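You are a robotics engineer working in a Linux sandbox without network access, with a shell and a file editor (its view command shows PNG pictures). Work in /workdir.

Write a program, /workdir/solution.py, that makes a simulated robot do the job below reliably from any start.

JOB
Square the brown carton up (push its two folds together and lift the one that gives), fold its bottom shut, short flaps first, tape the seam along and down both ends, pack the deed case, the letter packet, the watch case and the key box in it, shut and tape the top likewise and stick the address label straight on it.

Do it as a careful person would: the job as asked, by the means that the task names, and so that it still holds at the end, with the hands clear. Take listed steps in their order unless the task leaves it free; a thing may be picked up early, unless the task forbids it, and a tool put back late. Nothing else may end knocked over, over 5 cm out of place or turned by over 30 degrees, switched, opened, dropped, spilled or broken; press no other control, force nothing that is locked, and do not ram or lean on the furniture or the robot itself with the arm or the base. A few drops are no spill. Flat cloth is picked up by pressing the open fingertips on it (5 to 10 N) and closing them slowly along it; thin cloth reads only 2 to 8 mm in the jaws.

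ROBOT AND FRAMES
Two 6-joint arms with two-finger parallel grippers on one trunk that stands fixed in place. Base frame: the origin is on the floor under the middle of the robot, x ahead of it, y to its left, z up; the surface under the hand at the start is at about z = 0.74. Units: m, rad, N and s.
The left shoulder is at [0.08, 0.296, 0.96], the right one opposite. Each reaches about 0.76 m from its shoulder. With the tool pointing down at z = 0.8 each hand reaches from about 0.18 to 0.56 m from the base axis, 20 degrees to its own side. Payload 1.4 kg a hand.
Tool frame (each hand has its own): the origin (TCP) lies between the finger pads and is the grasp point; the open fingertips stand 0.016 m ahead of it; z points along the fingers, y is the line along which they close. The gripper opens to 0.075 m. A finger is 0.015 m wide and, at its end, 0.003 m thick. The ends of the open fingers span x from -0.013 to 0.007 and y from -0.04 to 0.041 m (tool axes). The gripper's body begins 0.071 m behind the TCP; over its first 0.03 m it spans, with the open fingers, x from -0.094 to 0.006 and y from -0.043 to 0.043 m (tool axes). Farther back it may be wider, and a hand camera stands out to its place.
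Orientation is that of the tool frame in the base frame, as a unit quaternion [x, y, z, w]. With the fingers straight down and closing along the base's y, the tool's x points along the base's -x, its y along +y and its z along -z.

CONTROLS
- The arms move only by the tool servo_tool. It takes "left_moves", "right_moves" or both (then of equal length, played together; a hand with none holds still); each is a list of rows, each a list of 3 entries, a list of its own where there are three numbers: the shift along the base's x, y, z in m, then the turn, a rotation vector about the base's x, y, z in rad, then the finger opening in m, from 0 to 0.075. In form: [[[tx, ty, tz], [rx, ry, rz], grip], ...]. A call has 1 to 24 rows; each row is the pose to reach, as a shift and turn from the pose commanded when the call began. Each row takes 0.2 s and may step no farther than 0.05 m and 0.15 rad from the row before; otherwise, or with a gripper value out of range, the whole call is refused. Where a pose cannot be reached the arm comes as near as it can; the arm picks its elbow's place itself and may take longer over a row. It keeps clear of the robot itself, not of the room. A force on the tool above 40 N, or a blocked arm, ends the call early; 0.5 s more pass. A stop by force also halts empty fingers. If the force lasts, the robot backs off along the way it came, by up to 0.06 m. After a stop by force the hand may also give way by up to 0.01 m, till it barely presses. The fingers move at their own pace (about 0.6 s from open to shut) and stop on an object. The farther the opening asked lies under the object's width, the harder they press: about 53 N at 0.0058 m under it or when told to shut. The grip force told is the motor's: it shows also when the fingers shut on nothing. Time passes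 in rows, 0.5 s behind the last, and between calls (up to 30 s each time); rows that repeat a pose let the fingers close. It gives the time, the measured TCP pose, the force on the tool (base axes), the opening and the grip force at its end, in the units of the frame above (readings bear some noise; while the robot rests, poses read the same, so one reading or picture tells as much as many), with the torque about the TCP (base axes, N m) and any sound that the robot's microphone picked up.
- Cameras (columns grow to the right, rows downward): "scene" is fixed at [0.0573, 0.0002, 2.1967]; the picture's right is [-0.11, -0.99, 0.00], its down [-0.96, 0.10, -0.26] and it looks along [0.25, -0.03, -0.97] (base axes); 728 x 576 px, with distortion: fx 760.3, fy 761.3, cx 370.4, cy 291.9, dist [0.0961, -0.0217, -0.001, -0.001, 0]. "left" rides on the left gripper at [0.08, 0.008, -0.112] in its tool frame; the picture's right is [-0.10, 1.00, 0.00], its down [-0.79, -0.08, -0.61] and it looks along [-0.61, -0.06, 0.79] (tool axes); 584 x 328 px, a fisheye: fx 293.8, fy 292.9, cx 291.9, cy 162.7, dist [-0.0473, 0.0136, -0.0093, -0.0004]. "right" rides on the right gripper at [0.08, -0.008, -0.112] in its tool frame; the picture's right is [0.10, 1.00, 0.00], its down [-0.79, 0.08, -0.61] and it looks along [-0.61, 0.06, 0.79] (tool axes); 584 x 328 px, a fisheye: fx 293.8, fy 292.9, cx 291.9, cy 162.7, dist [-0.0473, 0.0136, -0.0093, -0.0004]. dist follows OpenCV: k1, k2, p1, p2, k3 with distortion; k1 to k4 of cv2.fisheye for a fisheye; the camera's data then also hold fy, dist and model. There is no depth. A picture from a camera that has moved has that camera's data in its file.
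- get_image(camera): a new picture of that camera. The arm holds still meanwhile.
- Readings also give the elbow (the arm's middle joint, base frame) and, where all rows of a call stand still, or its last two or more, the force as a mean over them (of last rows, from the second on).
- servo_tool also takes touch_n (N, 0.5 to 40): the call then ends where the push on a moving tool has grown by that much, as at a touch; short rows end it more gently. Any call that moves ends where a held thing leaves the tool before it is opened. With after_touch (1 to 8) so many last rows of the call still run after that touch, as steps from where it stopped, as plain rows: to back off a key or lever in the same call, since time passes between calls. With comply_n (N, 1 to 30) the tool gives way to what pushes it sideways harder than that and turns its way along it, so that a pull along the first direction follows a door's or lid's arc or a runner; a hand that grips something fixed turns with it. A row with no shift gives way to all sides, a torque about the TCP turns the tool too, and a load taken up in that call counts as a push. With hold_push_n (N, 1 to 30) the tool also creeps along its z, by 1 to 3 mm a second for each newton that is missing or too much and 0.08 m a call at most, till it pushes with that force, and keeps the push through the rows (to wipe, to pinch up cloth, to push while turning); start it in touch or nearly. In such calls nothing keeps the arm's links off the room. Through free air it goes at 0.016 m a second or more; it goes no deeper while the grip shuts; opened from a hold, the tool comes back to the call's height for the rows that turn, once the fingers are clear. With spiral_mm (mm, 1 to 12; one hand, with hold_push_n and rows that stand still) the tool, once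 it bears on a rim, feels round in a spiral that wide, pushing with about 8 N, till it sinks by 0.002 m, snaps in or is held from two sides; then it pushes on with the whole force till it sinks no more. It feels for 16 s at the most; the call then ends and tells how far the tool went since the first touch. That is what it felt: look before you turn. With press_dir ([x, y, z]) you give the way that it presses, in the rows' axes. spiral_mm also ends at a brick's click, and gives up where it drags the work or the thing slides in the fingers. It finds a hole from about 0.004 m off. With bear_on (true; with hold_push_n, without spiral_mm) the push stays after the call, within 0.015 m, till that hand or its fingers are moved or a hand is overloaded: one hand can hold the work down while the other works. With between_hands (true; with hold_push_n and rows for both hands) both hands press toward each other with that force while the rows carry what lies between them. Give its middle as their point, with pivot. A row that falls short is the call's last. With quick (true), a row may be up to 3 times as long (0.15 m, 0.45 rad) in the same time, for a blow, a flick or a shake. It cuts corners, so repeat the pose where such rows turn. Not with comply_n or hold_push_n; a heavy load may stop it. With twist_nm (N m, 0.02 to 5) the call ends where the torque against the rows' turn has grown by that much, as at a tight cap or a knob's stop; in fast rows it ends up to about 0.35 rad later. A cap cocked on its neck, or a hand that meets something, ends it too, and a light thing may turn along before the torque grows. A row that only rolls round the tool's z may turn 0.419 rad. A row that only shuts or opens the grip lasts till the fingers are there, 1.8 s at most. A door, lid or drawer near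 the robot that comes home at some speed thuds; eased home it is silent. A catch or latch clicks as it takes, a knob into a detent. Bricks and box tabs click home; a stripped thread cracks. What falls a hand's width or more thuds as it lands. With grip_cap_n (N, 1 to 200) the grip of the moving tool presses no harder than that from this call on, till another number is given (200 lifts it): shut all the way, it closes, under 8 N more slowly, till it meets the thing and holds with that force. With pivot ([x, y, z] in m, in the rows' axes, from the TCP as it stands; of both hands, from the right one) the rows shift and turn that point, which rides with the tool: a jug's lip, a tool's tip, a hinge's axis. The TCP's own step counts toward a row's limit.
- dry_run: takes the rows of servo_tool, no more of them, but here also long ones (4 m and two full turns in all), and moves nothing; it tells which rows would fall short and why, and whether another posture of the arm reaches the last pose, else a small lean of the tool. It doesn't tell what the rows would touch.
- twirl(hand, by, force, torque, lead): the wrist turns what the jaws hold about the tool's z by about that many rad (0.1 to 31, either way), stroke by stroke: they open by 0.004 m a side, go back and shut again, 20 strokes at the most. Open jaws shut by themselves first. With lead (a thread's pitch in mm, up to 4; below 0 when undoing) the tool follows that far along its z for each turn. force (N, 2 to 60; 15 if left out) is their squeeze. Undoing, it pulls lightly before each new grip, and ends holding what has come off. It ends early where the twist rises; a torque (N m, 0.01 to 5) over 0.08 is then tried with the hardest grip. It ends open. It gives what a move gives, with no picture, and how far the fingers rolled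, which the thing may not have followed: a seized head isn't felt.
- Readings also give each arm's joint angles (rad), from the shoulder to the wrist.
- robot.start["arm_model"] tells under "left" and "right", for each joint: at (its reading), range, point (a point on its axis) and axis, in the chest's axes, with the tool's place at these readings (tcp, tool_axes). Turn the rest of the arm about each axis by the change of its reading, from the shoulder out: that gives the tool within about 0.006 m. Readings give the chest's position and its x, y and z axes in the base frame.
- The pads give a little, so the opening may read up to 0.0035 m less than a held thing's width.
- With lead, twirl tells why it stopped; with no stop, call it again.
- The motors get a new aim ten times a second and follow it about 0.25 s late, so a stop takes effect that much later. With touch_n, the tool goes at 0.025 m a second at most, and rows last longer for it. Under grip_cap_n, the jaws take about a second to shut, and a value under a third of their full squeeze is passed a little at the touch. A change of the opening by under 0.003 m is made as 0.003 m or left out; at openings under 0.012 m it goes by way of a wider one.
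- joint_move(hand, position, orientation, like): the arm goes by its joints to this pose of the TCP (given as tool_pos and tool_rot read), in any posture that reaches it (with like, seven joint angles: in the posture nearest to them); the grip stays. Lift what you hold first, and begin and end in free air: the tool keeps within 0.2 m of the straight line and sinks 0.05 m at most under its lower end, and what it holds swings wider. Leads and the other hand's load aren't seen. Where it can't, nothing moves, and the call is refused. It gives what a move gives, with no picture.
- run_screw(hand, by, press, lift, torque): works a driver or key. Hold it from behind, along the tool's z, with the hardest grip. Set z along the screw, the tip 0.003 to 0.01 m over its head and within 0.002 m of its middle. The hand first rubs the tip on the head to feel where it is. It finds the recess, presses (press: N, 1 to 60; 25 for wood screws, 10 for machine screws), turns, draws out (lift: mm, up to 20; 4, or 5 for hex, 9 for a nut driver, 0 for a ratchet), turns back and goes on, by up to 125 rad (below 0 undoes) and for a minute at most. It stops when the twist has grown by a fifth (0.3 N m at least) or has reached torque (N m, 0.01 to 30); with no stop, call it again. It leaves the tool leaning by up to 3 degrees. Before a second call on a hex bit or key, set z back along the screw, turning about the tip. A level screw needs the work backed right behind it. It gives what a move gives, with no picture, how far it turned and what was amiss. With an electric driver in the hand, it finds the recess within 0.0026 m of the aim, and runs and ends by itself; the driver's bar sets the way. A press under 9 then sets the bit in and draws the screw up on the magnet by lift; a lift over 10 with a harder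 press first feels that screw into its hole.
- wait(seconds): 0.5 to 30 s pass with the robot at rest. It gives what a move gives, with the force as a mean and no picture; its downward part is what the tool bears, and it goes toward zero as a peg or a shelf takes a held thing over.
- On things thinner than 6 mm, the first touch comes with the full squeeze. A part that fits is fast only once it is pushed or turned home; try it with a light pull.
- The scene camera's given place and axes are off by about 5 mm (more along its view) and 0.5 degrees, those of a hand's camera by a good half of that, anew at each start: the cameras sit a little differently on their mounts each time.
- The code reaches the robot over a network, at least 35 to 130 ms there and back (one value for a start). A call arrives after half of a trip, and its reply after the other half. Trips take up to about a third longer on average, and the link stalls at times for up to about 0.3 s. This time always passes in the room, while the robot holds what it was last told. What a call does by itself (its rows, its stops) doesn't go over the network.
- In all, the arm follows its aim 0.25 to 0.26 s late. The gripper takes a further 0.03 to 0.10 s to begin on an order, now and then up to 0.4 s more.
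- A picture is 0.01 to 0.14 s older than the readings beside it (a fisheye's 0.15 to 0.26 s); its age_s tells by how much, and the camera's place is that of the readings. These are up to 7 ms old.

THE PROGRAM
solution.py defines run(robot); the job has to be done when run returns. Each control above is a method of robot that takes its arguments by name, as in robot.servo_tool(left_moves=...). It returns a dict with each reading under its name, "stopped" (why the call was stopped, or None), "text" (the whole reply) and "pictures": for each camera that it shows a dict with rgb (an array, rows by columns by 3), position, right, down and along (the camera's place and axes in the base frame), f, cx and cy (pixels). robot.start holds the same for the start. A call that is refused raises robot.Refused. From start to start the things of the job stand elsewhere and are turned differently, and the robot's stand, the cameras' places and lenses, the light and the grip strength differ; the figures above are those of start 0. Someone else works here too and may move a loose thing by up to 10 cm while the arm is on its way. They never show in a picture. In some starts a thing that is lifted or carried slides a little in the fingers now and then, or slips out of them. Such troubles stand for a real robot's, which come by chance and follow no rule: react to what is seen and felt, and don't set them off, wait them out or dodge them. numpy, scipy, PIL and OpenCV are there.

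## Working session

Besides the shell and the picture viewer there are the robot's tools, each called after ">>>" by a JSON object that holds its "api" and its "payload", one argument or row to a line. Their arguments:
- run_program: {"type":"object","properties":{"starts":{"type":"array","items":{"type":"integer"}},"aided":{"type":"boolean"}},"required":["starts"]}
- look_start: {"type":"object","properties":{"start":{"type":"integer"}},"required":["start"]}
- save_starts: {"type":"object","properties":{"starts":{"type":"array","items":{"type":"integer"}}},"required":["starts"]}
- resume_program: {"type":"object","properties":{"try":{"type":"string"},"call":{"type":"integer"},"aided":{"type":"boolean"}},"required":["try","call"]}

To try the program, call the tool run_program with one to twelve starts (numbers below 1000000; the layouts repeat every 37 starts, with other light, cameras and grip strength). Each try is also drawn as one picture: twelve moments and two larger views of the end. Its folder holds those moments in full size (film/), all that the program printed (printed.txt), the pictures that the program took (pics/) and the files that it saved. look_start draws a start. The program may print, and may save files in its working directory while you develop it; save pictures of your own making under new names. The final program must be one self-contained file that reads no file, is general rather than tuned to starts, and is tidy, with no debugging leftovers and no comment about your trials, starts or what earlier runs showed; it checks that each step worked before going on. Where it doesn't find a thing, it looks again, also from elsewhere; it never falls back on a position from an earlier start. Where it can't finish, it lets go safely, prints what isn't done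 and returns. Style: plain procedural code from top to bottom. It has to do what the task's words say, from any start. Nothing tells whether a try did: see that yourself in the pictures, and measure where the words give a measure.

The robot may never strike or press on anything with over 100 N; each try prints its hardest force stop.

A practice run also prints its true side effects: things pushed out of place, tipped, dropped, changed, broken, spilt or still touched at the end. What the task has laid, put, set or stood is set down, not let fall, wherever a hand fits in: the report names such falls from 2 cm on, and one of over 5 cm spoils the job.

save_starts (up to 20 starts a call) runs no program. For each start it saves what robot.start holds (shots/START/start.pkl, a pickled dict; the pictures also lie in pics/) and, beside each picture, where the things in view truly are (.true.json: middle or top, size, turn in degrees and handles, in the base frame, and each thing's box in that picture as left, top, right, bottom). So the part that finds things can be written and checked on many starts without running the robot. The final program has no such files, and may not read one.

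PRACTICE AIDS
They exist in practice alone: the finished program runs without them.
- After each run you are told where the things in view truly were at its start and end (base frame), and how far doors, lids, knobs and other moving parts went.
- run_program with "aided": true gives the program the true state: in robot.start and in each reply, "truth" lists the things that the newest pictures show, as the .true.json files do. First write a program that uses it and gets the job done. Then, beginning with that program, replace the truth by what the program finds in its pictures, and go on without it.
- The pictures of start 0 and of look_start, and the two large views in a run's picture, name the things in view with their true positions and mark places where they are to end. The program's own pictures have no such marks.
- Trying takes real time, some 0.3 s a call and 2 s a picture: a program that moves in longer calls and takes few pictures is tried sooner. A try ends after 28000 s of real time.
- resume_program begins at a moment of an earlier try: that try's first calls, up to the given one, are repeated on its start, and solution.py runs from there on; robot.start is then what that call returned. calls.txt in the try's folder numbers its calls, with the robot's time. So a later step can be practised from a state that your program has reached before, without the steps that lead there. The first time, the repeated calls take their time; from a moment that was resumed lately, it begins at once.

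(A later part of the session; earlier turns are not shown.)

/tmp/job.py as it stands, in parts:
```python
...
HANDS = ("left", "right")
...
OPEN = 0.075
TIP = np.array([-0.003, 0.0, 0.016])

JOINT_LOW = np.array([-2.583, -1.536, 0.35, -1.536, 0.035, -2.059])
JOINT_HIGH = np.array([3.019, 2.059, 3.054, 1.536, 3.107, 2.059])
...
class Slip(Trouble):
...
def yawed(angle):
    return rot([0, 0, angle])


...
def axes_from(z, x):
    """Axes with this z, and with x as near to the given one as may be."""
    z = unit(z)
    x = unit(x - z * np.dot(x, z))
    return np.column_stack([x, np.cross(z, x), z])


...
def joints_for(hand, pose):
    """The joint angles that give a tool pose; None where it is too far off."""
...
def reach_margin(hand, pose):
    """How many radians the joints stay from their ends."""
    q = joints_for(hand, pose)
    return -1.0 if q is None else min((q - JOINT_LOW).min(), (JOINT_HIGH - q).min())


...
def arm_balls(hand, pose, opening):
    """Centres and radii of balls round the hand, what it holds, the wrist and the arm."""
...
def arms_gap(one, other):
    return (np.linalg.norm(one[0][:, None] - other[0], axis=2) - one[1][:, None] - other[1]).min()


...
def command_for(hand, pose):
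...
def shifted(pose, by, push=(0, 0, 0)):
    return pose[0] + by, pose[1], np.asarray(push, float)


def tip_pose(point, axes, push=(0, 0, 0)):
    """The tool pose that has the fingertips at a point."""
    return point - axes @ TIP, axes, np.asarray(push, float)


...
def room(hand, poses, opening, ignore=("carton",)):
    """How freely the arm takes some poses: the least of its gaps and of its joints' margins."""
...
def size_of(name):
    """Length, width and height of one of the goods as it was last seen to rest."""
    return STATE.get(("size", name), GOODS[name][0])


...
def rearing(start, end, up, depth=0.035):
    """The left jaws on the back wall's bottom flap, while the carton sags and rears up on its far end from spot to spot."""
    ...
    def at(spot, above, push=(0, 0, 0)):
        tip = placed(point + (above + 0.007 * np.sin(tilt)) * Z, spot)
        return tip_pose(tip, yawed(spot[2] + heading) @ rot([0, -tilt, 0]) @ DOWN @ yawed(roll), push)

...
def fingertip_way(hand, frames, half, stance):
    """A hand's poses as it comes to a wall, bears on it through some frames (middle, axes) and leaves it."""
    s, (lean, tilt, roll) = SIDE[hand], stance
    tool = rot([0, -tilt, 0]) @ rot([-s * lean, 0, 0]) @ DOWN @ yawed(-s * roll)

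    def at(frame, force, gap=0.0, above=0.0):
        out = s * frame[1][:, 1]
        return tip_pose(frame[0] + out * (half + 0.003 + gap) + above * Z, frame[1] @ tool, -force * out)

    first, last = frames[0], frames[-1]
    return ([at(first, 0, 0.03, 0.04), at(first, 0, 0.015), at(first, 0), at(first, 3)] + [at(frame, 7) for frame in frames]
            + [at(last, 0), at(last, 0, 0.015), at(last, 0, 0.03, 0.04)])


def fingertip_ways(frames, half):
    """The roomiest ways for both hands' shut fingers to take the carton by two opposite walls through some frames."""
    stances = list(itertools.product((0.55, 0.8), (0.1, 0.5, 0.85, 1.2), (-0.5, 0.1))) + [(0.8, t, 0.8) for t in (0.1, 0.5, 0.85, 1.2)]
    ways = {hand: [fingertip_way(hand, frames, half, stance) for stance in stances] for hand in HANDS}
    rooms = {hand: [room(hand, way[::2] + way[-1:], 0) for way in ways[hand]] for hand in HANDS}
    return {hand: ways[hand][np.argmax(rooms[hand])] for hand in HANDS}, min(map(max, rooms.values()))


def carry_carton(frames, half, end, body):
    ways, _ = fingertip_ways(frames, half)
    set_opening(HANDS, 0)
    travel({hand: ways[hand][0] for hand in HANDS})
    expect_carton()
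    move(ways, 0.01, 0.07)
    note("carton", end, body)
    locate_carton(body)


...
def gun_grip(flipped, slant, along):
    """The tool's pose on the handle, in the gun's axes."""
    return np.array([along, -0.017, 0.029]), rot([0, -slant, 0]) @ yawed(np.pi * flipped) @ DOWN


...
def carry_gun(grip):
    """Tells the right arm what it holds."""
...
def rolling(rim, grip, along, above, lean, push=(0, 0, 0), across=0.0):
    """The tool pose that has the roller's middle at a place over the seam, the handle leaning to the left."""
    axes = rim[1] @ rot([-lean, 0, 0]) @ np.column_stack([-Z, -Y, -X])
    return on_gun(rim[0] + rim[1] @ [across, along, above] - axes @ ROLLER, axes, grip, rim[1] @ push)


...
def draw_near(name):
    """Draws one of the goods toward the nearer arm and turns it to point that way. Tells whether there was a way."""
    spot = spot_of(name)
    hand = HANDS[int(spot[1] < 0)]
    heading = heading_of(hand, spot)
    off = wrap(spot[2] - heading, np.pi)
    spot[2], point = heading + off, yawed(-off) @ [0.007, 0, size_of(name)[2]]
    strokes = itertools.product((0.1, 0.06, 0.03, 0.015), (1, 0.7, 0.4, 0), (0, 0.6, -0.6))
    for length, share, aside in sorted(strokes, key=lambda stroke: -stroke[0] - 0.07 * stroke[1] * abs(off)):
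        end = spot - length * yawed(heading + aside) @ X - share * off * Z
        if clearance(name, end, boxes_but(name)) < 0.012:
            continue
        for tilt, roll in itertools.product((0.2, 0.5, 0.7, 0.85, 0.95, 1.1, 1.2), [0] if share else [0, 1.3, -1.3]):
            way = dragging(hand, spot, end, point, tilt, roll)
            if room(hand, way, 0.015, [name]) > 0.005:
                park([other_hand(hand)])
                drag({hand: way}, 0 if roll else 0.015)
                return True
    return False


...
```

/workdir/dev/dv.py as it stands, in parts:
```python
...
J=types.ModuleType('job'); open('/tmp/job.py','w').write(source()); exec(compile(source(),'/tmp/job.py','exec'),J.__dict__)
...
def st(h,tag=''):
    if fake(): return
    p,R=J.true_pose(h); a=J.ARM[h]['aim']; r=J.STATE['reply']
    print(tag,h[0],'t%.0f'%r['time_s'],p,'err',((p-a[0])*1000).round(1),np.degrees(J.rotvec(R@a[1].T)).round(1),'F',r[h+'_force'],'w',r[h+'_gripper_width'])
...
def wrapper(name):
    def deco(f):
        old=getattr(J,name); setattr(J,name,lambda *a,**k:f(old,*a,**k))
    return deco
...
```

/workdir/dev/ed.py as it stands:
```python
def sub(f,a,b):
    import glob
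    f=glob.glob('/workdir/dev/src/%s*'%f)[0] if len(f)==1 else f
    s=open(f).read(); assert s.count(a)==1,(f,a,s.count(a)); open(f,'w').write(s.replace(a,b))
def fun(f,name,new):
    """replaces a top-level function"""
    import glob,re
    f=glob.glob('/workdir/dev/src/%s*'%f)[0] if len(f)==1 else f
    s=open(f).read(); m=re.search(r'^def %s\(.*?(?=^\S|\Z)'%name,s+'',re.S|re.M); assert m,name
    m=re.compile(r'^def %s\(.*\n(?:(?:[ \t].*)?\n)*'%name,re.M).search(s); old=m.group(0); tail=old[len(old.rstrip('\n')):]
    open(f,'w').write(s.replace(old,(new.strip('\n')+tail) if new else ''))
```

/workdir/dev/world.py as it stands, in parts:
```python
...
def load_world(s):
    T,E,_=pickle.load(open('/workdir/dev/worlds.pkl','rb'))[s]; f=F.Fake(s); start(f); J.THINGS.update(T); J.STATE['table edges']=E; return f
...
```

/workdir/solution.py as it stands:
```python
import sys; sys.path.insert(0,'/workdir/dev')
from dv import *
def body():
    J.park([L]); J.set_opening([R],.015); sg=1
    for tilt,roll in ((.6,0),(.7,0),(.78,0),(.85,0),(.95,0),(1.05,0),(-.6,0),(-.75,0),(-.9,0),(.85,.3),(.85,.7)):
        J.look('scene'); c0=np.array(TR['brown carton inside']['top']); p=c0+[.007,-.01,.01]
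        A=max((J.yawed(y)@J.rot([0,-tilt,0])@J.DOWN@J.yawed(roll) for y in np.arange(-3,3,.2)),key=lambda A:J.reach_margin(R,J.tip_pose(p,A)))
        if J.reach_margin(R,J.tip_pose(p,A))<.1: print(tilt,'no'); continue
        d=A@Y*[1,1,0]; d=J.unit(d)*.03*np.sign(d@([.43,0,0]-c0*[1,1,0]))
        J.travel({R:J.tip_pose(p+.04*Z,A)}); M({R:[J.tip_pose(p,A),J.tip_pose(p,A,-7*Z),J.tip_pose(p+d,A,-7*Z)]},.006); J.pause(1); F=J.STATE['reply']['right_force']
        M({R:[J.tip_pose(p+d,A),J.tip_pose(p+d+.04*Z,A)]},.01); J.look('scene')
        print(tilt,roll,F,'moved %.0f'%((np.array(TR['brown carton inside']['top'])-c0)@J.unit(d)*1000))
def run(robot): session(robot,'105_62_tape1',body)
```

```bash
cd /workdir; python - <<'E'
import sys,re; sys.path.insert(0,'dev')
from ed import *
sub('h','''itertools.product((0.2, 0.5, 0.7, 0.85, 0.95, 1.1, 1.2), [0] if share else [0, 1.3, -1.3])''','''itertools.product((0.2, 0.45, 0.6, GRIPPY), [0] if share else [0, 1.3, -1.3, 1.9, -1.9])''')
sub('h','''    spot[2], point = heading + off, yawed(-off) @ [0.007, 0, size_of(name)[2]]
    strokes = itertools.product((0.1, 0.06, 0.03, 0.015), (1, 0.7, 0.4, 0), (0, 0.6, -0.6))
    for length, share, aside in sorted(''','''    spot[2], point = heading + off, size_of(name)[2] * Z
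    strokes = itertools.product((0.1, 0.06, 0.03, 0.015), (1, 0.7, 0.4, 0), (0, 0.5, -0.5, 1, -1))
    for length, share, aside in sorted(''')
sub('h','key=lambda stroke: -stroke[0] - 0.07','key=lambda stroke: -stroke[0] * np.cos(stroke[2]) - 0.07')
sub('a','''TIP = np.array([-0.003, 0.0, 0.016])
''','''TIP = np.array([-0.003, 0.0, 0.016])
GRIPPY = 0.67  # A fingertip that leans more than this bears on its smooth shell.
''')
fun('e','fingertip_ways','''def fingertip_ways(frames, half):
    """The roomiest ways for both hands' shut fingers to take the carton by two opposite walls through some frames."""
    def score(hand, stance):
        way = fingertip_way(hand, frames, half, stance)
        return room(hand, way[::2] + way[-1:], 0) - 0.03 * (np.pi / 2 - stance[0] > GRIPPY)

    tilts = (0.1, 0.5, 0.85, 1.05, 1.2)
    stances = [*itertools.product((0.93, 1.15), tilts, (-0.5, 0.1, 0.8)), *itertools.product([0.55], tilts, [0.1])]
    return {hand: fingertip_way(hand, frames, half, max(stances, key=partial(score, hand))) for hand in HANDS}
''')
sub('e','ways, _ = fingertip_ways','ways = fingertip_ways')
sub('e','[at(frame, 7) for','[at(frame, 8) for')
E
cat >> dev/dv.py <<'E'
@wrapper('fingertip_way')
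def _(old,h,f,half,st):
    if sys._getframe(2).f_code.co_name!='score' and st[0]<.8: print('  slick',h,st)
    return old(h,f,half,st)
E
python - <<'E'
import sys; sys.path.insert(0,'/workdir/dev')
from world import *
load_world(36); g=J.gun_grip(*J.TAPING_GRIP); J.carry_gun(g)
for H in (J.ONE_END_SHUT,J.BOTH_ENDS_SHUT):
 for x in (.385,.43):
  top=(np.array([x,0,.74+H]),np.eye(3))
  for ang in (.55,.62):
   for y in (.06,.08,.1):
    p=J.tip_pose(top[0]+y*Y,J.axes_from(-Z*np.cos(ang)-Y*np.sin(ang),Y),-22*Z); c=J.command_for(L,p)
    print(H,x,ang,y,'%.2f %.2f'%(J.reach_margin(L,p),J.reach_margin(L,c)),[round(float(J.arms_gap(J.arm_balls(L,q,.05),J.arm_balls(R,J.rolling(top,g,a,.012,l),.02))),3) for q in (p,c) for a,l in ((-.035,.1),(-.012,.1),(-.012,0))])
for y0 in (-.1,-.05,0,.05,.1):
  for x0 in (.42,.45):
    s=np.array([x0,y0,0]); e=np.array([.4,-.03,.6]); p=J.rearing(s,e,np.pi/2)
    print(s,['%.2f'%J.reach_margin(L,q) for q in (p,J.shifted(J.rearing(s,e,np.pi/2,-.03),.04*Y),J.shifted(J.rearing(s,e,np.pi/2,-.02),.0*Y))],J.joints_for(L,p))
E
```

```text
0.1836 0.385 0.55 0.06 0.65 0.56 [0.05, 0.028, 0.037, 0.057, 0.035, 0.04]
0.1836 0.385 0.55 0.08 0.63 0.55 [0.069, 0.047, 0.056, 0.076, 0.054, 0.058]
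0.1836 0.385 0.55 0.1 0.61 0.54 [0.088, 0.066, 0.074, 0.095, 0.072, 0.077]
0.1836 0.385 0.62 0.06 0.71 0.61 [0.056, 0.035, 0.043, 0.065, 0.043, 0.048]
0.1836 0.385 0.62 0.08 0.68 0.59 [0.075, 0.053, 0.062, 0.084, 0.061, 0.066]
0.1836 0.385 0.62 0.1 0.66 0.57 [0.095, 0.073, 0.081, 0.103, 0.08, 0.085]
0.1836 0.43 0.55 0.06 0.56 0.47 [0.05, 0.028, 0.037, 0.056, 0.034, 0.039]
0.1836 0.43 0.55 0.08 0.54 0.47 [0.069, 0.047, 0.056, 0.075, 0.052, 0.057]
0.1836 0.43 0.55 0.1 0.53 0.46 [0.088, 0.066, 0.074, 0.094, 0.071, 0.076]
0.1836 0.43 0.62 0.06 0.61 0.52 [0.056, 0.035, 0.043, 0.064, 0.042, 0.046]
0.1836 0.43 0.62 0.08 0.59 0.51 [0.075, 0.053, 0.062, 0.083, 0.06, 0.065]
0.1836 0.43 0.62 0.1 0.57 0.50 [0.095, 0.073, 0.081, 0.102, 0.079, 0.084]
0.1052 0.385 0.55 0.06 0.94 0.85 [0.05, 0.028, 0.037, 0.058, 0.036, 0.041]
0.1052 0.385 0.55 0.08 0.93 0.85 [0.069, 0.047, 0.056, 0.077, 0.054, 0.059]
0.1052 0.385 0.55 0.1 0.91 0.84 [0.088, 0.066, 0.074, 0.096, 0.073, 0.078]
0.1052 0.385 0.62 0.06 0.99 0.90 [0.056, 0.035, 0.043, 0.066, 0.044, 0.049]
0.1052 0.385 0.62 0.08 0.98 0.89 [0.075, 0.053, 0.062, 0.085, 0.062, 0.067]
0.1052 0.385 0.62 0.1 0.94 0.87 [0.095, 0.073, 0.081, 0.104, 0.081, 0.086]
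0.1052 0.43 0.55 0.06 0.84 0.76 [0.05, 0.028, 0.037, 0.057, 0.035, 0.039]
0.1052 0.43 0.55 0.08 0.83 0.75 [0.069, 0.047, 0.056, 0.076, 0.053, 0.058]
0.1052 0.43 0.55 0.1 0.81 0.75 [0.088, 0.066, 0.074, 0.095, 0.072, 0.077]
0.1052 0.43 0.62 0.06 0.90 0.80 [0.056, 0.035, 0.043, 0.065, 0.042, 0.047]
0.1052 0.43 0.62 0.08 0.88 0.79 [0.075, 0.053, 0.062, 0.084, 0.061, 0.066]
0.1052 0.43 0.62 0.1 0.86 0.78 [0.095, 0.073, 0.081, 0.103, 0.08, 0.085]
[ 0.42 -0.1   0.  ] ['0.95', '0.69', '0.73'] [ 0.572  0.282  1.617  0.582  1.318 -0.311]
[ 0.45 -0.1   0.  ] ['0.95', '0.69', '0.73'] [ 0.572  0.282  1.617  0.582  1.318 -0.311]
[ 0.42 -0.05  0.  ] ['0.92', '0.67', '0.70'] [ 0.6    0.39   1.473  0.613  1.335 -0.289]
[ 0.45 -0.05  0.  ] ['0.92', '0.67', '0.70'] [ 0.6    0.39   1.473  0.613  1.335 -0.289]
[0.42 0.   0.  ] ['0.88', '0.63', '0.64'] [ 0.625  0.506  1.306  0.66   1.35  -0.269]
[0.45 0.   0.  ] ['0.88', '0.63', '0.64'] [ 0.625  0.506  1.306  0.66   1.35  -0.269]
[0.42 0.05 0.  ] ['0.75', '0.56', '0.42'] [ 0.646  0.635  1.104  0.729  1.364 -0.252]
[0.45 0.05 0.  ] ['0.75', '0.56', '0.42'] [ 0.646  0.635  1.104  0.729  1.364 -0.252]
[0.42 0.1  0.  ] ['0.48', '0.23', '-1.00'] [ 0.665  0.795  0.833  0.836  1.376 -0.237]
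[0.45 0.1  0.  ] ['0.48', '0.23', '-1.00'] [ 0.665  0.795  0.833  0.836  1.376 -0.237]
```

```bash
cd /workdir; wc -l dev/src/*.py; cat dev/src/a_core.py dev/src/b_route.py
```

```text
  306 dev/src/a_core.py
  132 dev/src/b_route.py
  208 dev/src/c_see.py
  374 dev/src/d_things.py
  202 dev/src/e_carton.py
  163 dev/src/f_flaps.py
  194 dev/src/g_tape.py
  219 dev/src/h_goods.py
   90 dev/src/i_label.py
  122 dev/src/j_run.py
 2010 total
"""Squares up the brown carton, tapes its bottom, packs it, tapes its top and labels it."""
import itertools
import re
from functools import partial

import cv2
import numpy as np
from scipy.spatial.transform import Rotation
from scipy.stats import siegelslopes

HANDS = ("left", "right")
SIDE = {"left": 1, "right": -1}
X, Y, Z = np.eye(3)
DOWN = np.diag([-1.0, 1.0, -1.0])
TABLE = 0.74
OPEN = 0.075
TIP = np.array([-0.003, 0.0, 0.016])
GRIPPY = 0.67  # A fingertip that leans more than this bears on its smooth shell.

JOINT_LOW = np.array([-2.583, -1.536, 0.35, -1.536, 0.035, -2.059])
JOINT_HIGH = np.array([3.019, 2.059, 3.054, 1.536, 3.107, 2.059])
STIFFNESS = np.array([290.0, 290.0, 290.0, 12.0, 13.5, 10.0])
MOUNTING_PLATE = (np.array([0.05, 0.0, 0.861]), np.eye(3), np.array([0.121, 0.425, 0.031]))

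STATE = {}
ARM = {}
THINGS = {}


class Trouble(Exception):
    """A step did not work."""


class Slip(Trouble):
    """A thing has left the fingers."""


# ---------------------------------------------------------------- geometry

def unit(v):
    v = np.asarray(v, float)
    return v / np.linalg.norm(v, axis=-1, keepdims=True)


def rot(vector):
    return cv2.Rodrigues(np.asarray(vector, float))[0]


def rotvec(matrix):
    return Rotation.from_matrix(matrix).as_rotvec()


def yawed(angle):
    return rot([0, 0, angle])


def wrap(angle, period=2 * np.pi):
    return (angle + period / 2) % period - period / 2


def axes_from(z, x):
    """Axes with this z, and with x as near to the given one as may be."""
    z = unit(z)
    x = unit(x - z * np.dot(x, z))
    return np.column_stack([x, np.cross(z, x), z])


def apart(one, other):
    """How much two spots (x, y, turn) differ, in metres."""
    return np.linalg.norm((one - other) * [1, 1, 0.15])


def box_corners(half):
    return np.array([[i, j, k] for i in (-1, 1) for j in (-1, 1) for k in (-1, 1)]) * half


def box_gap(centres, radii, box):
    """How far some balls stay from a box (middle, axes, half sizes)."""
    out = np.abs((centres - box[0]) @ box[1]) - box[2]
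    return (np.linalg.norm(np.maximum(out, 0), axis=1) + np.minimum(out.max(1), 0) - radii).min()


# ---------------------------------------------------------------- the arms' build

def chain(hand, q):
    """Tool position, tool axes, and a point on and the axis of each joint."""
    s = SIDE[hand]
    axes = np.array([[0, 0, -s], Y, Y, Y, [-s, 0, 0], Y], float)
    links = np.array([[0.06, 0.3 * s, 0.92], [0.02, 0, 0.04], [0, 0, 0.264], [-0.06, 0, 0.245], [0, 0, 0.074],
                      [0, 0, 0]])
    place, turn, points = np.zeros(3), np.eye(3), np.zeros((6, 3))
    for i in range(6):
        place = points[i] = place + turn @ links[i]
        turn = turn @ rot(axes[i] * q[i])
        axes[i] = turn @ axes[i]
    return place + turn @ [0.044, -0.1663 * s, 0], turn @ [[1, 0, 0], [0, 0, -s], [0, s, 0]], points, axes


def joints_for(hand, pose):
    """The joint angles that give a tool pose; None where it is too far off."""
    s = SIDE[hand]
    wrist = pose[0] - pose[1] @ [0.044, 0, 0.1663] - [0.06, 0.3 * s, 0.96]
    swing = np.arctan2(wrist[1], wrist[0])
    local = yawed(-swing) @ pose[1]
    pitch = np.arctan2(local[0, 2], local[2, 2]) % (2 * np.pi)
    out = np.hypot(wrist[0], wrist[1]) - 0.02 - 0.074 * np.sin(pitch)
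    up = wrist[2] - 0.074 * np.cos(pitch)
    upper, lower = 0.264, np.hypot(0.06, 0.245)
    cosine = (out ** 2 + up ** 2 - upper ** 2 - lower ** 2) / (2 * upper * lower)
    if abs(cosine) > 1:
        return None
    bend = np.arccos(cosine)
    shoulder = np.arctan2(out, up) - np.arctan2(lower * np.sin(bend), upper + lower * cosine)
    elbow = bend + np.arctan2(0.06, 0.245)
    return np.array([-s * swing, shoulder, elbow, wrap(pitch - shoulder - elbow),
                     np.arccos(np.clip(-s * local[1, 2], -1, 1)), np.arctan2(-s * local[1, 0], local[1, 1])])


def reach_margin(hand, pose):
    """How many radians the joints stay from their ends."""
    q = joints_for(hand, pose)
    return -1.0 if q is None else min((q - JOINT_LOW).min(), (JOINT_HIGH - q).min())


def heading_of(hand, point):
    """The direction from an arm's foot to a point."""
    return np.arctan2(point[1] - 0.3 * SIDE[hand], point[0] - 0.06)


def hand_balls(opening):
    """Balls (x, y, z, radius) round fingers, gripper and camera; the first six are the fingers' ends."""
    half = opening / 2
    finger = [(-0.003, half + 0.002, 0.009, 0.007), (-0.008, half + 0.004, -0.008, 0.012),
              (-0.018, half + 0.006, -0.028, 0.018), (-0.012, half + 0.01, -0.055, 0.018),
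              (-0.044, half + 0.01, -0.052, 0.02), (-0.076, half + 0.01, -0.058, 0.018),
              (-0.012, 0.025, -0.086, 0.022), (-0.044, 0.025, -0.086, 0.022), (-0.076, 0.025, -0.086, 0.022)]
    balls = [(x, s * y, z, r) for x, y, z, r in finger for s in (-1, 1)]
    balls += [(-0.044, 0, z, 0.034) for z in (-0.115, -0.14, -0.166)]
    return np.array(balls + [(0.04, 0, -0.115, 0.018), (0.085, 0, -0.122, 0.03)])


def arm_balls(hand, pose, opening):
    """Centres and radii of balls round the hand, what it holds, the wrist and the arm."""
    balls = np.vstack([hand_balls(opening), ARM[hand]["held balls"]])
    centres, radii = pose[0] + balls[:, :3] @ pose[1].T, balls[:, 3]
    q = joints_for(hand, pose)
    if q is None:
        return centres, radii
    _, _, points, axes = chain(hand, q)
    motor = points[4] + np.outer([0.03, 0.068], axes[4] * SIDE[hand])
    links = [np.linspace(points[1], points[2], 5)[1:4], np.linspace(points[2], points[3], 6)]
    return np.vstack([centres, motor, *links]), np.r_[radii, 0.04, 0.04, [0.045] * 3, 0.05, [0.04] * 4, 0.045]


def arms_gap(one, other):
    return (np.linalg.norm(one[0][:, None] - other[0], axis=2) - one[1][:, None] - other[1]).min()


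def joint_torques(hand, q, loads):
    """What outer forces (point in the tool's frame, force) do at the joints."""
    place, turn, points, axes = chain(hand, q)
    return sum(((axes * np.cross(place + turn @ at - points, force)).sum(1) for at, force in loads), np.zeros(6))


# ---------------------------------------------------------------- moving
# A pose is (position, axes) or (position, axes, push): where the tool truly is to be, and with
# what force it is to bear on the work there. The soft joints are commanded beyond it to match.

def read_joints(hand):
    return np.array(STATE["reply"][hand + "_joint angles"])[[0, 1, 3, 4, 5, 6]]


def read_pose(hand):
    reply = STATE["reply"]
    return np.array(reply[hand + "_tool_pos"], float), Rotation.from_quat(reply[hand + "_tool_rot"]).as_matrix()


def true_pose(hand):
    place, turn, _, _ = chain(hand, read_joints(hand) + ARM[hand]["offset"])
    return place + ARM[hand]["shift"], turn


def opening_of(hand):
    return STATE["reply"][hand + "_gripper_width"]


def begin(robot):
    STATE.update({"robot": robot, "reply": robot.start, "table": {}, "table edges": np.array([[0.15, -0.85], [1.1, 0.85]])})
    STATE["scene eye"] = np.array(robot.get_image(camera="scene")["pictures"]["scene"]["position"])
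    THINGS.clear()
    for hand in HANDS:
        ARM[hand] = {"sent": read_pose(hand), "aim": read_pose(hand), "opening": min(OPEN, opening_of(hand)),
                     "offset": np.zeros(6), "shift": np.zeros(3), "mount": np.zeros(6), "felt": 0.0}
        carry_nothing(hand)


def carry_nothing(hand):
    ARM[hand].update({"good": None, "weight": [], "point": TIP, "held balls": np.zeros((0, 4))})


def command_for(hand, pose):
    arm = ARM[hand]
    q = joints_for(hand, (pose[0] - arm["shift"], pose[1]))
    if q is None:
        raise Trouble("a place is out of the %s arm's reach" % hand)
    loads = arm["weight"] + [(arm["point"], -np.asarray(push, float)) for push in pose[2:]]
    q = q - arm["offset"] - joint_torques(hand, q, loads) / STIFFNESS
    return chain(hand, np.clip(q, JOINT_LOW + 0.01, JOINT_HIGH - 0.01))[:2]


def between(a, b, count):
    """Poses in even steps from a (left out) to b."""
    turn = rotvec(b[1] @ a[1].T)
    pushes = [np.asarray(pose[2], float) if len(pose) > 2 else np.zeros(3) for pose in (a, b)]
    return [(a[0] + (b[0] - a[0]) * t, rot(turn * t) @ a[1], pushes[0] + (pushes[1] - pushes[0]) * t)
            for t in np.arange(1, count + 1) / count]


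def steps_between(a, b, step, turn):
    return max(1, int(np.ceil(max(np.linalg.norm(b[0] - a[0]) / step, np.linalg.norm(rotvec(b[1] @ a[1].T)) / turn))))


def send(rows, options):
    """One call of the servo with rows (position, axes, opening). Tells how many of them are done."""
    moves, count = {}, len(next(iter(rows.values())))
    for hand in rows:
        place, axes = ARM[hand]["sent"]
        moves[hand + "_moves"] = [[(row[0] - place).tolist(), rotvec(row[1] @ axes.T).tolist(), float(row[2])] for row in rows[hand]]
    reply = STATE["reply"] = STATE["robot"].servo_tool(**moves, **options)
    STATE["tape heard"] = STATE.get("tape heard") or "heard: rip" in reply["text"]
    short = [hand for hand in rows if re.search(r"%s hand out of reach.*\b%d\b[ :]" % (hand, count), reply["text"])]
    stop = re.search(r"row (\d+) \((left|right)", reply["stopped"] or "")
    count = int(stop[1]) if stop else count
    for hand in rows:
        ARM[hand].update(sent=rows[hand][count - 1][:2], opening=rows[hand][count - 1][2], aim=true_pose(hand))
    for hand in HANDS if reply["stopped"] else short:
        ARM[hand]["sent"] = read_pose(hand)
    if stop and "left the tool" in reply["stopped"]:
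        if ARM[stop[2]]["opening"] < 0.002:
            raise Slip("a thing has slipped out of the %s hand" % stop[2])
        return count - 1
    if reply["stopped"] or short:
        raise Trouble(reply["stopped"] or "the %s arm fell short" % short[0])
    return count


def play(paths, jaws=(), **options):
    """Runs lists of poses, one list a hand, side by side, while the jaws named go evenly to new openings."""
    rows, last = {hand: [] for hand in paths}, {hand: ARM[hand]["sent"] for hand in paths}
    for i in range(max(map(len, paths.values()))):
        ahead = {hand: command_for(hand, path[min(i, len(path) - 1)]) for hand, path in paths.items()}
        count = max(steps_between(last[hand], ahead[hand], 0.048, 0.147) for hand in paths)
        for hand in paths:
            rows[hand] += between(last[hand], ahead[hand], count)
        last = ahead
    for hand, poses in rows.items():
        openings = np.linspace(ARM[hand]["opening"], dict(jaws).get(hand, ARM[hand]["opening"]), len(poses) + 1)[1:]
        rows[hand] = [(*pose[:2], opening) for pose, opening in zip(poses, openings)]
    while any(rows.values()):
        lead = max(steps_between(ARM[hand]["sent"], rest[0], 0.0481, 0.1471) for hand, rest in rows.items())
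        rows = {hand: [(*pose[:2], rest[0][2]) for pose in between(ARM[hand]["sent"], rest[0][:2], lead)] + rest[1:]
                for hand, rest in rows.items()}
        total = max(map(len, rows.values()))
        done = send({hand: rest[:int(np.ceil(total / np.ceil(total / 24)))] for hand, rest in rows.items()}, options)
        rows = {hand: rest[done:] for hand, rest in rows.items()}
    for hand, path in paths.items():
        ARM[hand]["aim"] = path[-1]


def lines(ways, step, turn):
    paths, last = {hand: [] for hand in ways}, {hand: ARM[hand]["aim"] for hand in ways}
    for i in range(max(map(len, ways.values()))):
        ahead = {hand: way[min(i, len(way) - 1)] for hand, way in ways.items()}
        count = max(steps_between(last[hand], ahead[hand], step, turn) for hand in ways)
        for hand in ways:
            paths[hand] += between(last[hand], ahead[hand], count)
        last = ahead
    return paths


def move(ways, step=0.03, turn=0.12, **options):
    """Goes in straight lines through the given poses, the hands in step."""
    play(lines(ways, step, turn), **options)


def together(poses):
    return {hand: [both[hand] for both in poses] for hand in poses[0]}


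def shifted(pose, by, push=(0, 0, 0)):
    return pose[0] + by, pose[1], np.asarray(push, float)


def tip_pose(point, axes, push=(0, 0, 0)):
    """The tool pose that has the fingertips at a point."""
    return point - axes @ TIP, axes, np.asarray(push, float)


def set_opening(hands, opening, **options):
    for hand in hands:
        ARM[hand]["opening"] = opening
    play({hand: [ARM[hand]["aim"]] for hand in hands}, **options)


def pause(seconds=0.5):
    STATE["reply"] = STATE["robot"].wait(seconds=seconds)


# ---------------------------------------------------------------- finding a free way

def other_hand(hand):
    return HANDS[1 - HANDS.index(hand)]


def gaps(hand, pose, beside=None, ignore=(), opening=None):
    """How far the arm stays from the table, the robot, the other arm (its balls) and each known thing."""
    centres, radii = balls = arm_balls(hand, pose, ARM[hand]["opening"] if opening is None else opening)
    found = [(centres[:, 2] - radii).min() - TABLE, box_gap(centres, radii, MOUNTING_PLATE) - 0.005]
    found += [box_gap(centres, radii, box) for name, thing in THINGS.items() if name not in ignore
              for box in thing["boxes"]]
    return np.array(found + ([arms_gap(balls, beside) - 0.01] if beside else []))


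def room(hand, poses, opening, ignore=("carton",)):
    """How freely the arm takes some poses: the least of its gaps and of its joints' margins."""
    least = min(0.12 * reach_margin(hand, pose) for pose in poses)
    if least < 0.005:
        return least - 0.1
    for pose in poses:
        found = gaps(hand, pose, None, ignore, opening)
        least = min(least, found[1:].min(), 3 * found[0] + 0.025)
    return least


def balls_now(hand):
    return arm_balls(hand, ARM[hand]["aim"], ARM[hand]["opening"])


def swing(hand, a, b, pace):
    """Poses along which the joints go evenly from one set of angles to another."""
    coarse = [chain(hand, q)[:2] for q in np.linspace(a, b, 7)]
    count = sum(steps_between(p, r, 0.004 * pace, 0.0135 * pace) for p, r in zip(coarse, coarse[1:]))
    return [chain(hand, q)[:2] for q in np.linspace(a, b, count // 10 + 2)[1:]]


def route(hand, goal, beside, pace):
    """A way that keeps clear of everything, through up to two halts; None if there is none."""
    start = ARM[hand]["aim"]
    first, last = joints_for(hand, start), joints_for(hand, goal)
    if last is None or arms_gap(arm_balls(hand, goal, ARM[hand]["opening"]), beside) < 0.005:
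        return None
    needed = np.minimum(np.minimum(gaps(hand, start, beside), gaps(hand, goal, beside)) - 0.003, 0.022)
    random = np.random.default_rng(0)
    ways = [[]]
    for spread in np.linspace(0.15, 0.9, 150):
        shares = np.sort(random.uniform(0, 1, random.integers(1, 3)))
        halts = [first + (last - first) * t + random.normal(0, spread, 6) * [0.6, 0.6, 0.6, 1, 1, 1] - [0, 0.2, 0.1, 0, 0, 0]
                 for t in shares]
        ways.append([np.clip(q, JOINT_LOW + 0.15, JOINT_HIGH - 0.15) for q in halts])
    ways = sorted(([first, *halts, last] for halts in ways), key=lambda w: np.linalg.norm(np.diff(w, axis=0), axis=1).sum())
    for way in ways:
        path = [pose for a, b in zip(way, way[1:]) for pose in swing(hand, a, b, pace)]
        if all((gaps(hand, pose, beside) >= needed).all() and reach_margin(hand, pose) > -0.02 for pose in path):
            return path
    return None


def travel(goals, pace=1.0):
    """Takes hands through free air to poses: at once where that is safe, else one after the other."""
    for order in (list(goals), list(goals)[::-1]):
        balls, paths = {hand: balls_now(hand) for hand in HANDS}, {}
        for hand in order:
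            paths[hand] = route(hand, goals[hand], balls[other_hand(hand)], pace)
            balls[hand] = arm_balls(hand, goals[hand], ARM[hand]["opening"])
        if all(paths.values()):
            break
    else:
        raise Trouble("there is no free way for the arm")
    at_once = len(paths) == 2 and all(
        arms_gap(*(arm_balls(hand, path[min(i, len(path) - 1)], OPEN) for hand, path in paths.items())) > 0.03
        for i in range(max(map(len, paths.values()))))
    for group in [paths] if at_once else [{hand: path} for hand, path in paths.items()]:
        play(group)


def park_pose(hand):
    """The pose beside the robot in which an arm hides least of the table from the scene camera."""
    eye = STATE["scene eye"]
    sights = unit(np.array(list(itertools.product((0.25, 0.35, 0.45, 0.55), np.arange(-0.4, 0.41, 0.1), [TABLE]))) - eye)

    def hidden(pose):
        centres, radii = arm_balls(hand, pose, OPEN)
        return (np.linalg.norm(np.cross(sights[:, None], centres - eye), axis=2) < radii).any(1).sum() // 3

    return min((chain(hand, [-1.2, *bends, 1.57, 0])[:2] for bends in ((-0.25, 1.9, 1.2), (1.0, 0.9, 0.3))), key=hidden)


def park(hands=HANDS):
    travel({hand: park_pose(hand) for hand in hands})


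def feel_table(poses):
    """Lowers hands to poses in which the fingertips should just touch the table, and on till they do.
    Notes for each how much higher than thought the table is."""
    heights, depth = {hand: np.inf for hand in poses}, -0.006
    while heights:
        if depth > 0.02:
            raise Trouble("the table is not to be felt")
        move({hand: [shifted(poses[hand], -depth * Z)] * 2 for hand in heights}, 0.008)
        for hand, before in list(heights.items()):
            place, axes = true_pose(hand)
            heights[hand] = (place + axes @ TIP - poses[hand][0] - poses[hand][1] @ TIP)[2]
            if before - heights[hand] < 0.001:
                ARM[hand]["felt"] += heights.pop(hand)
        depth += 0.004


def withdraw(hands):
    """Takes empty hands off the work, back along their fingers."""
    for hand in hands:
        if len(ARM[hand]["held balls"]) and opening_of(hand) > 0.012:
            continue
        carry_nothing(hand)
        pose = ARM[hand]["aim"] = true_pose(hand)
        set_opening([hand], min(OPEN, opening_of(hand) + 0.02), grip_cap_n=200)
        ends = [shifted(pose, length * unit(0.5 * Z - pose[1] @ Z)) for length in (0.1, 0.06, 0.03)]
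        for end in [end for end in ends if reach_margin(hand, end) > 0 and gaps(hand, end)[1] > 0][:1]:
            move({hand: [end]}, 0.015)


def persist(step, *arguments, free=HANDS, tries=4):
    """Runs a step, and after a trouble runs it again from its beginning."""
    for _ in range(tries - 1):
        try:
            return step(*arguments)
        except Trouble:
            withdraw(free)
    return step(*arguments)
```

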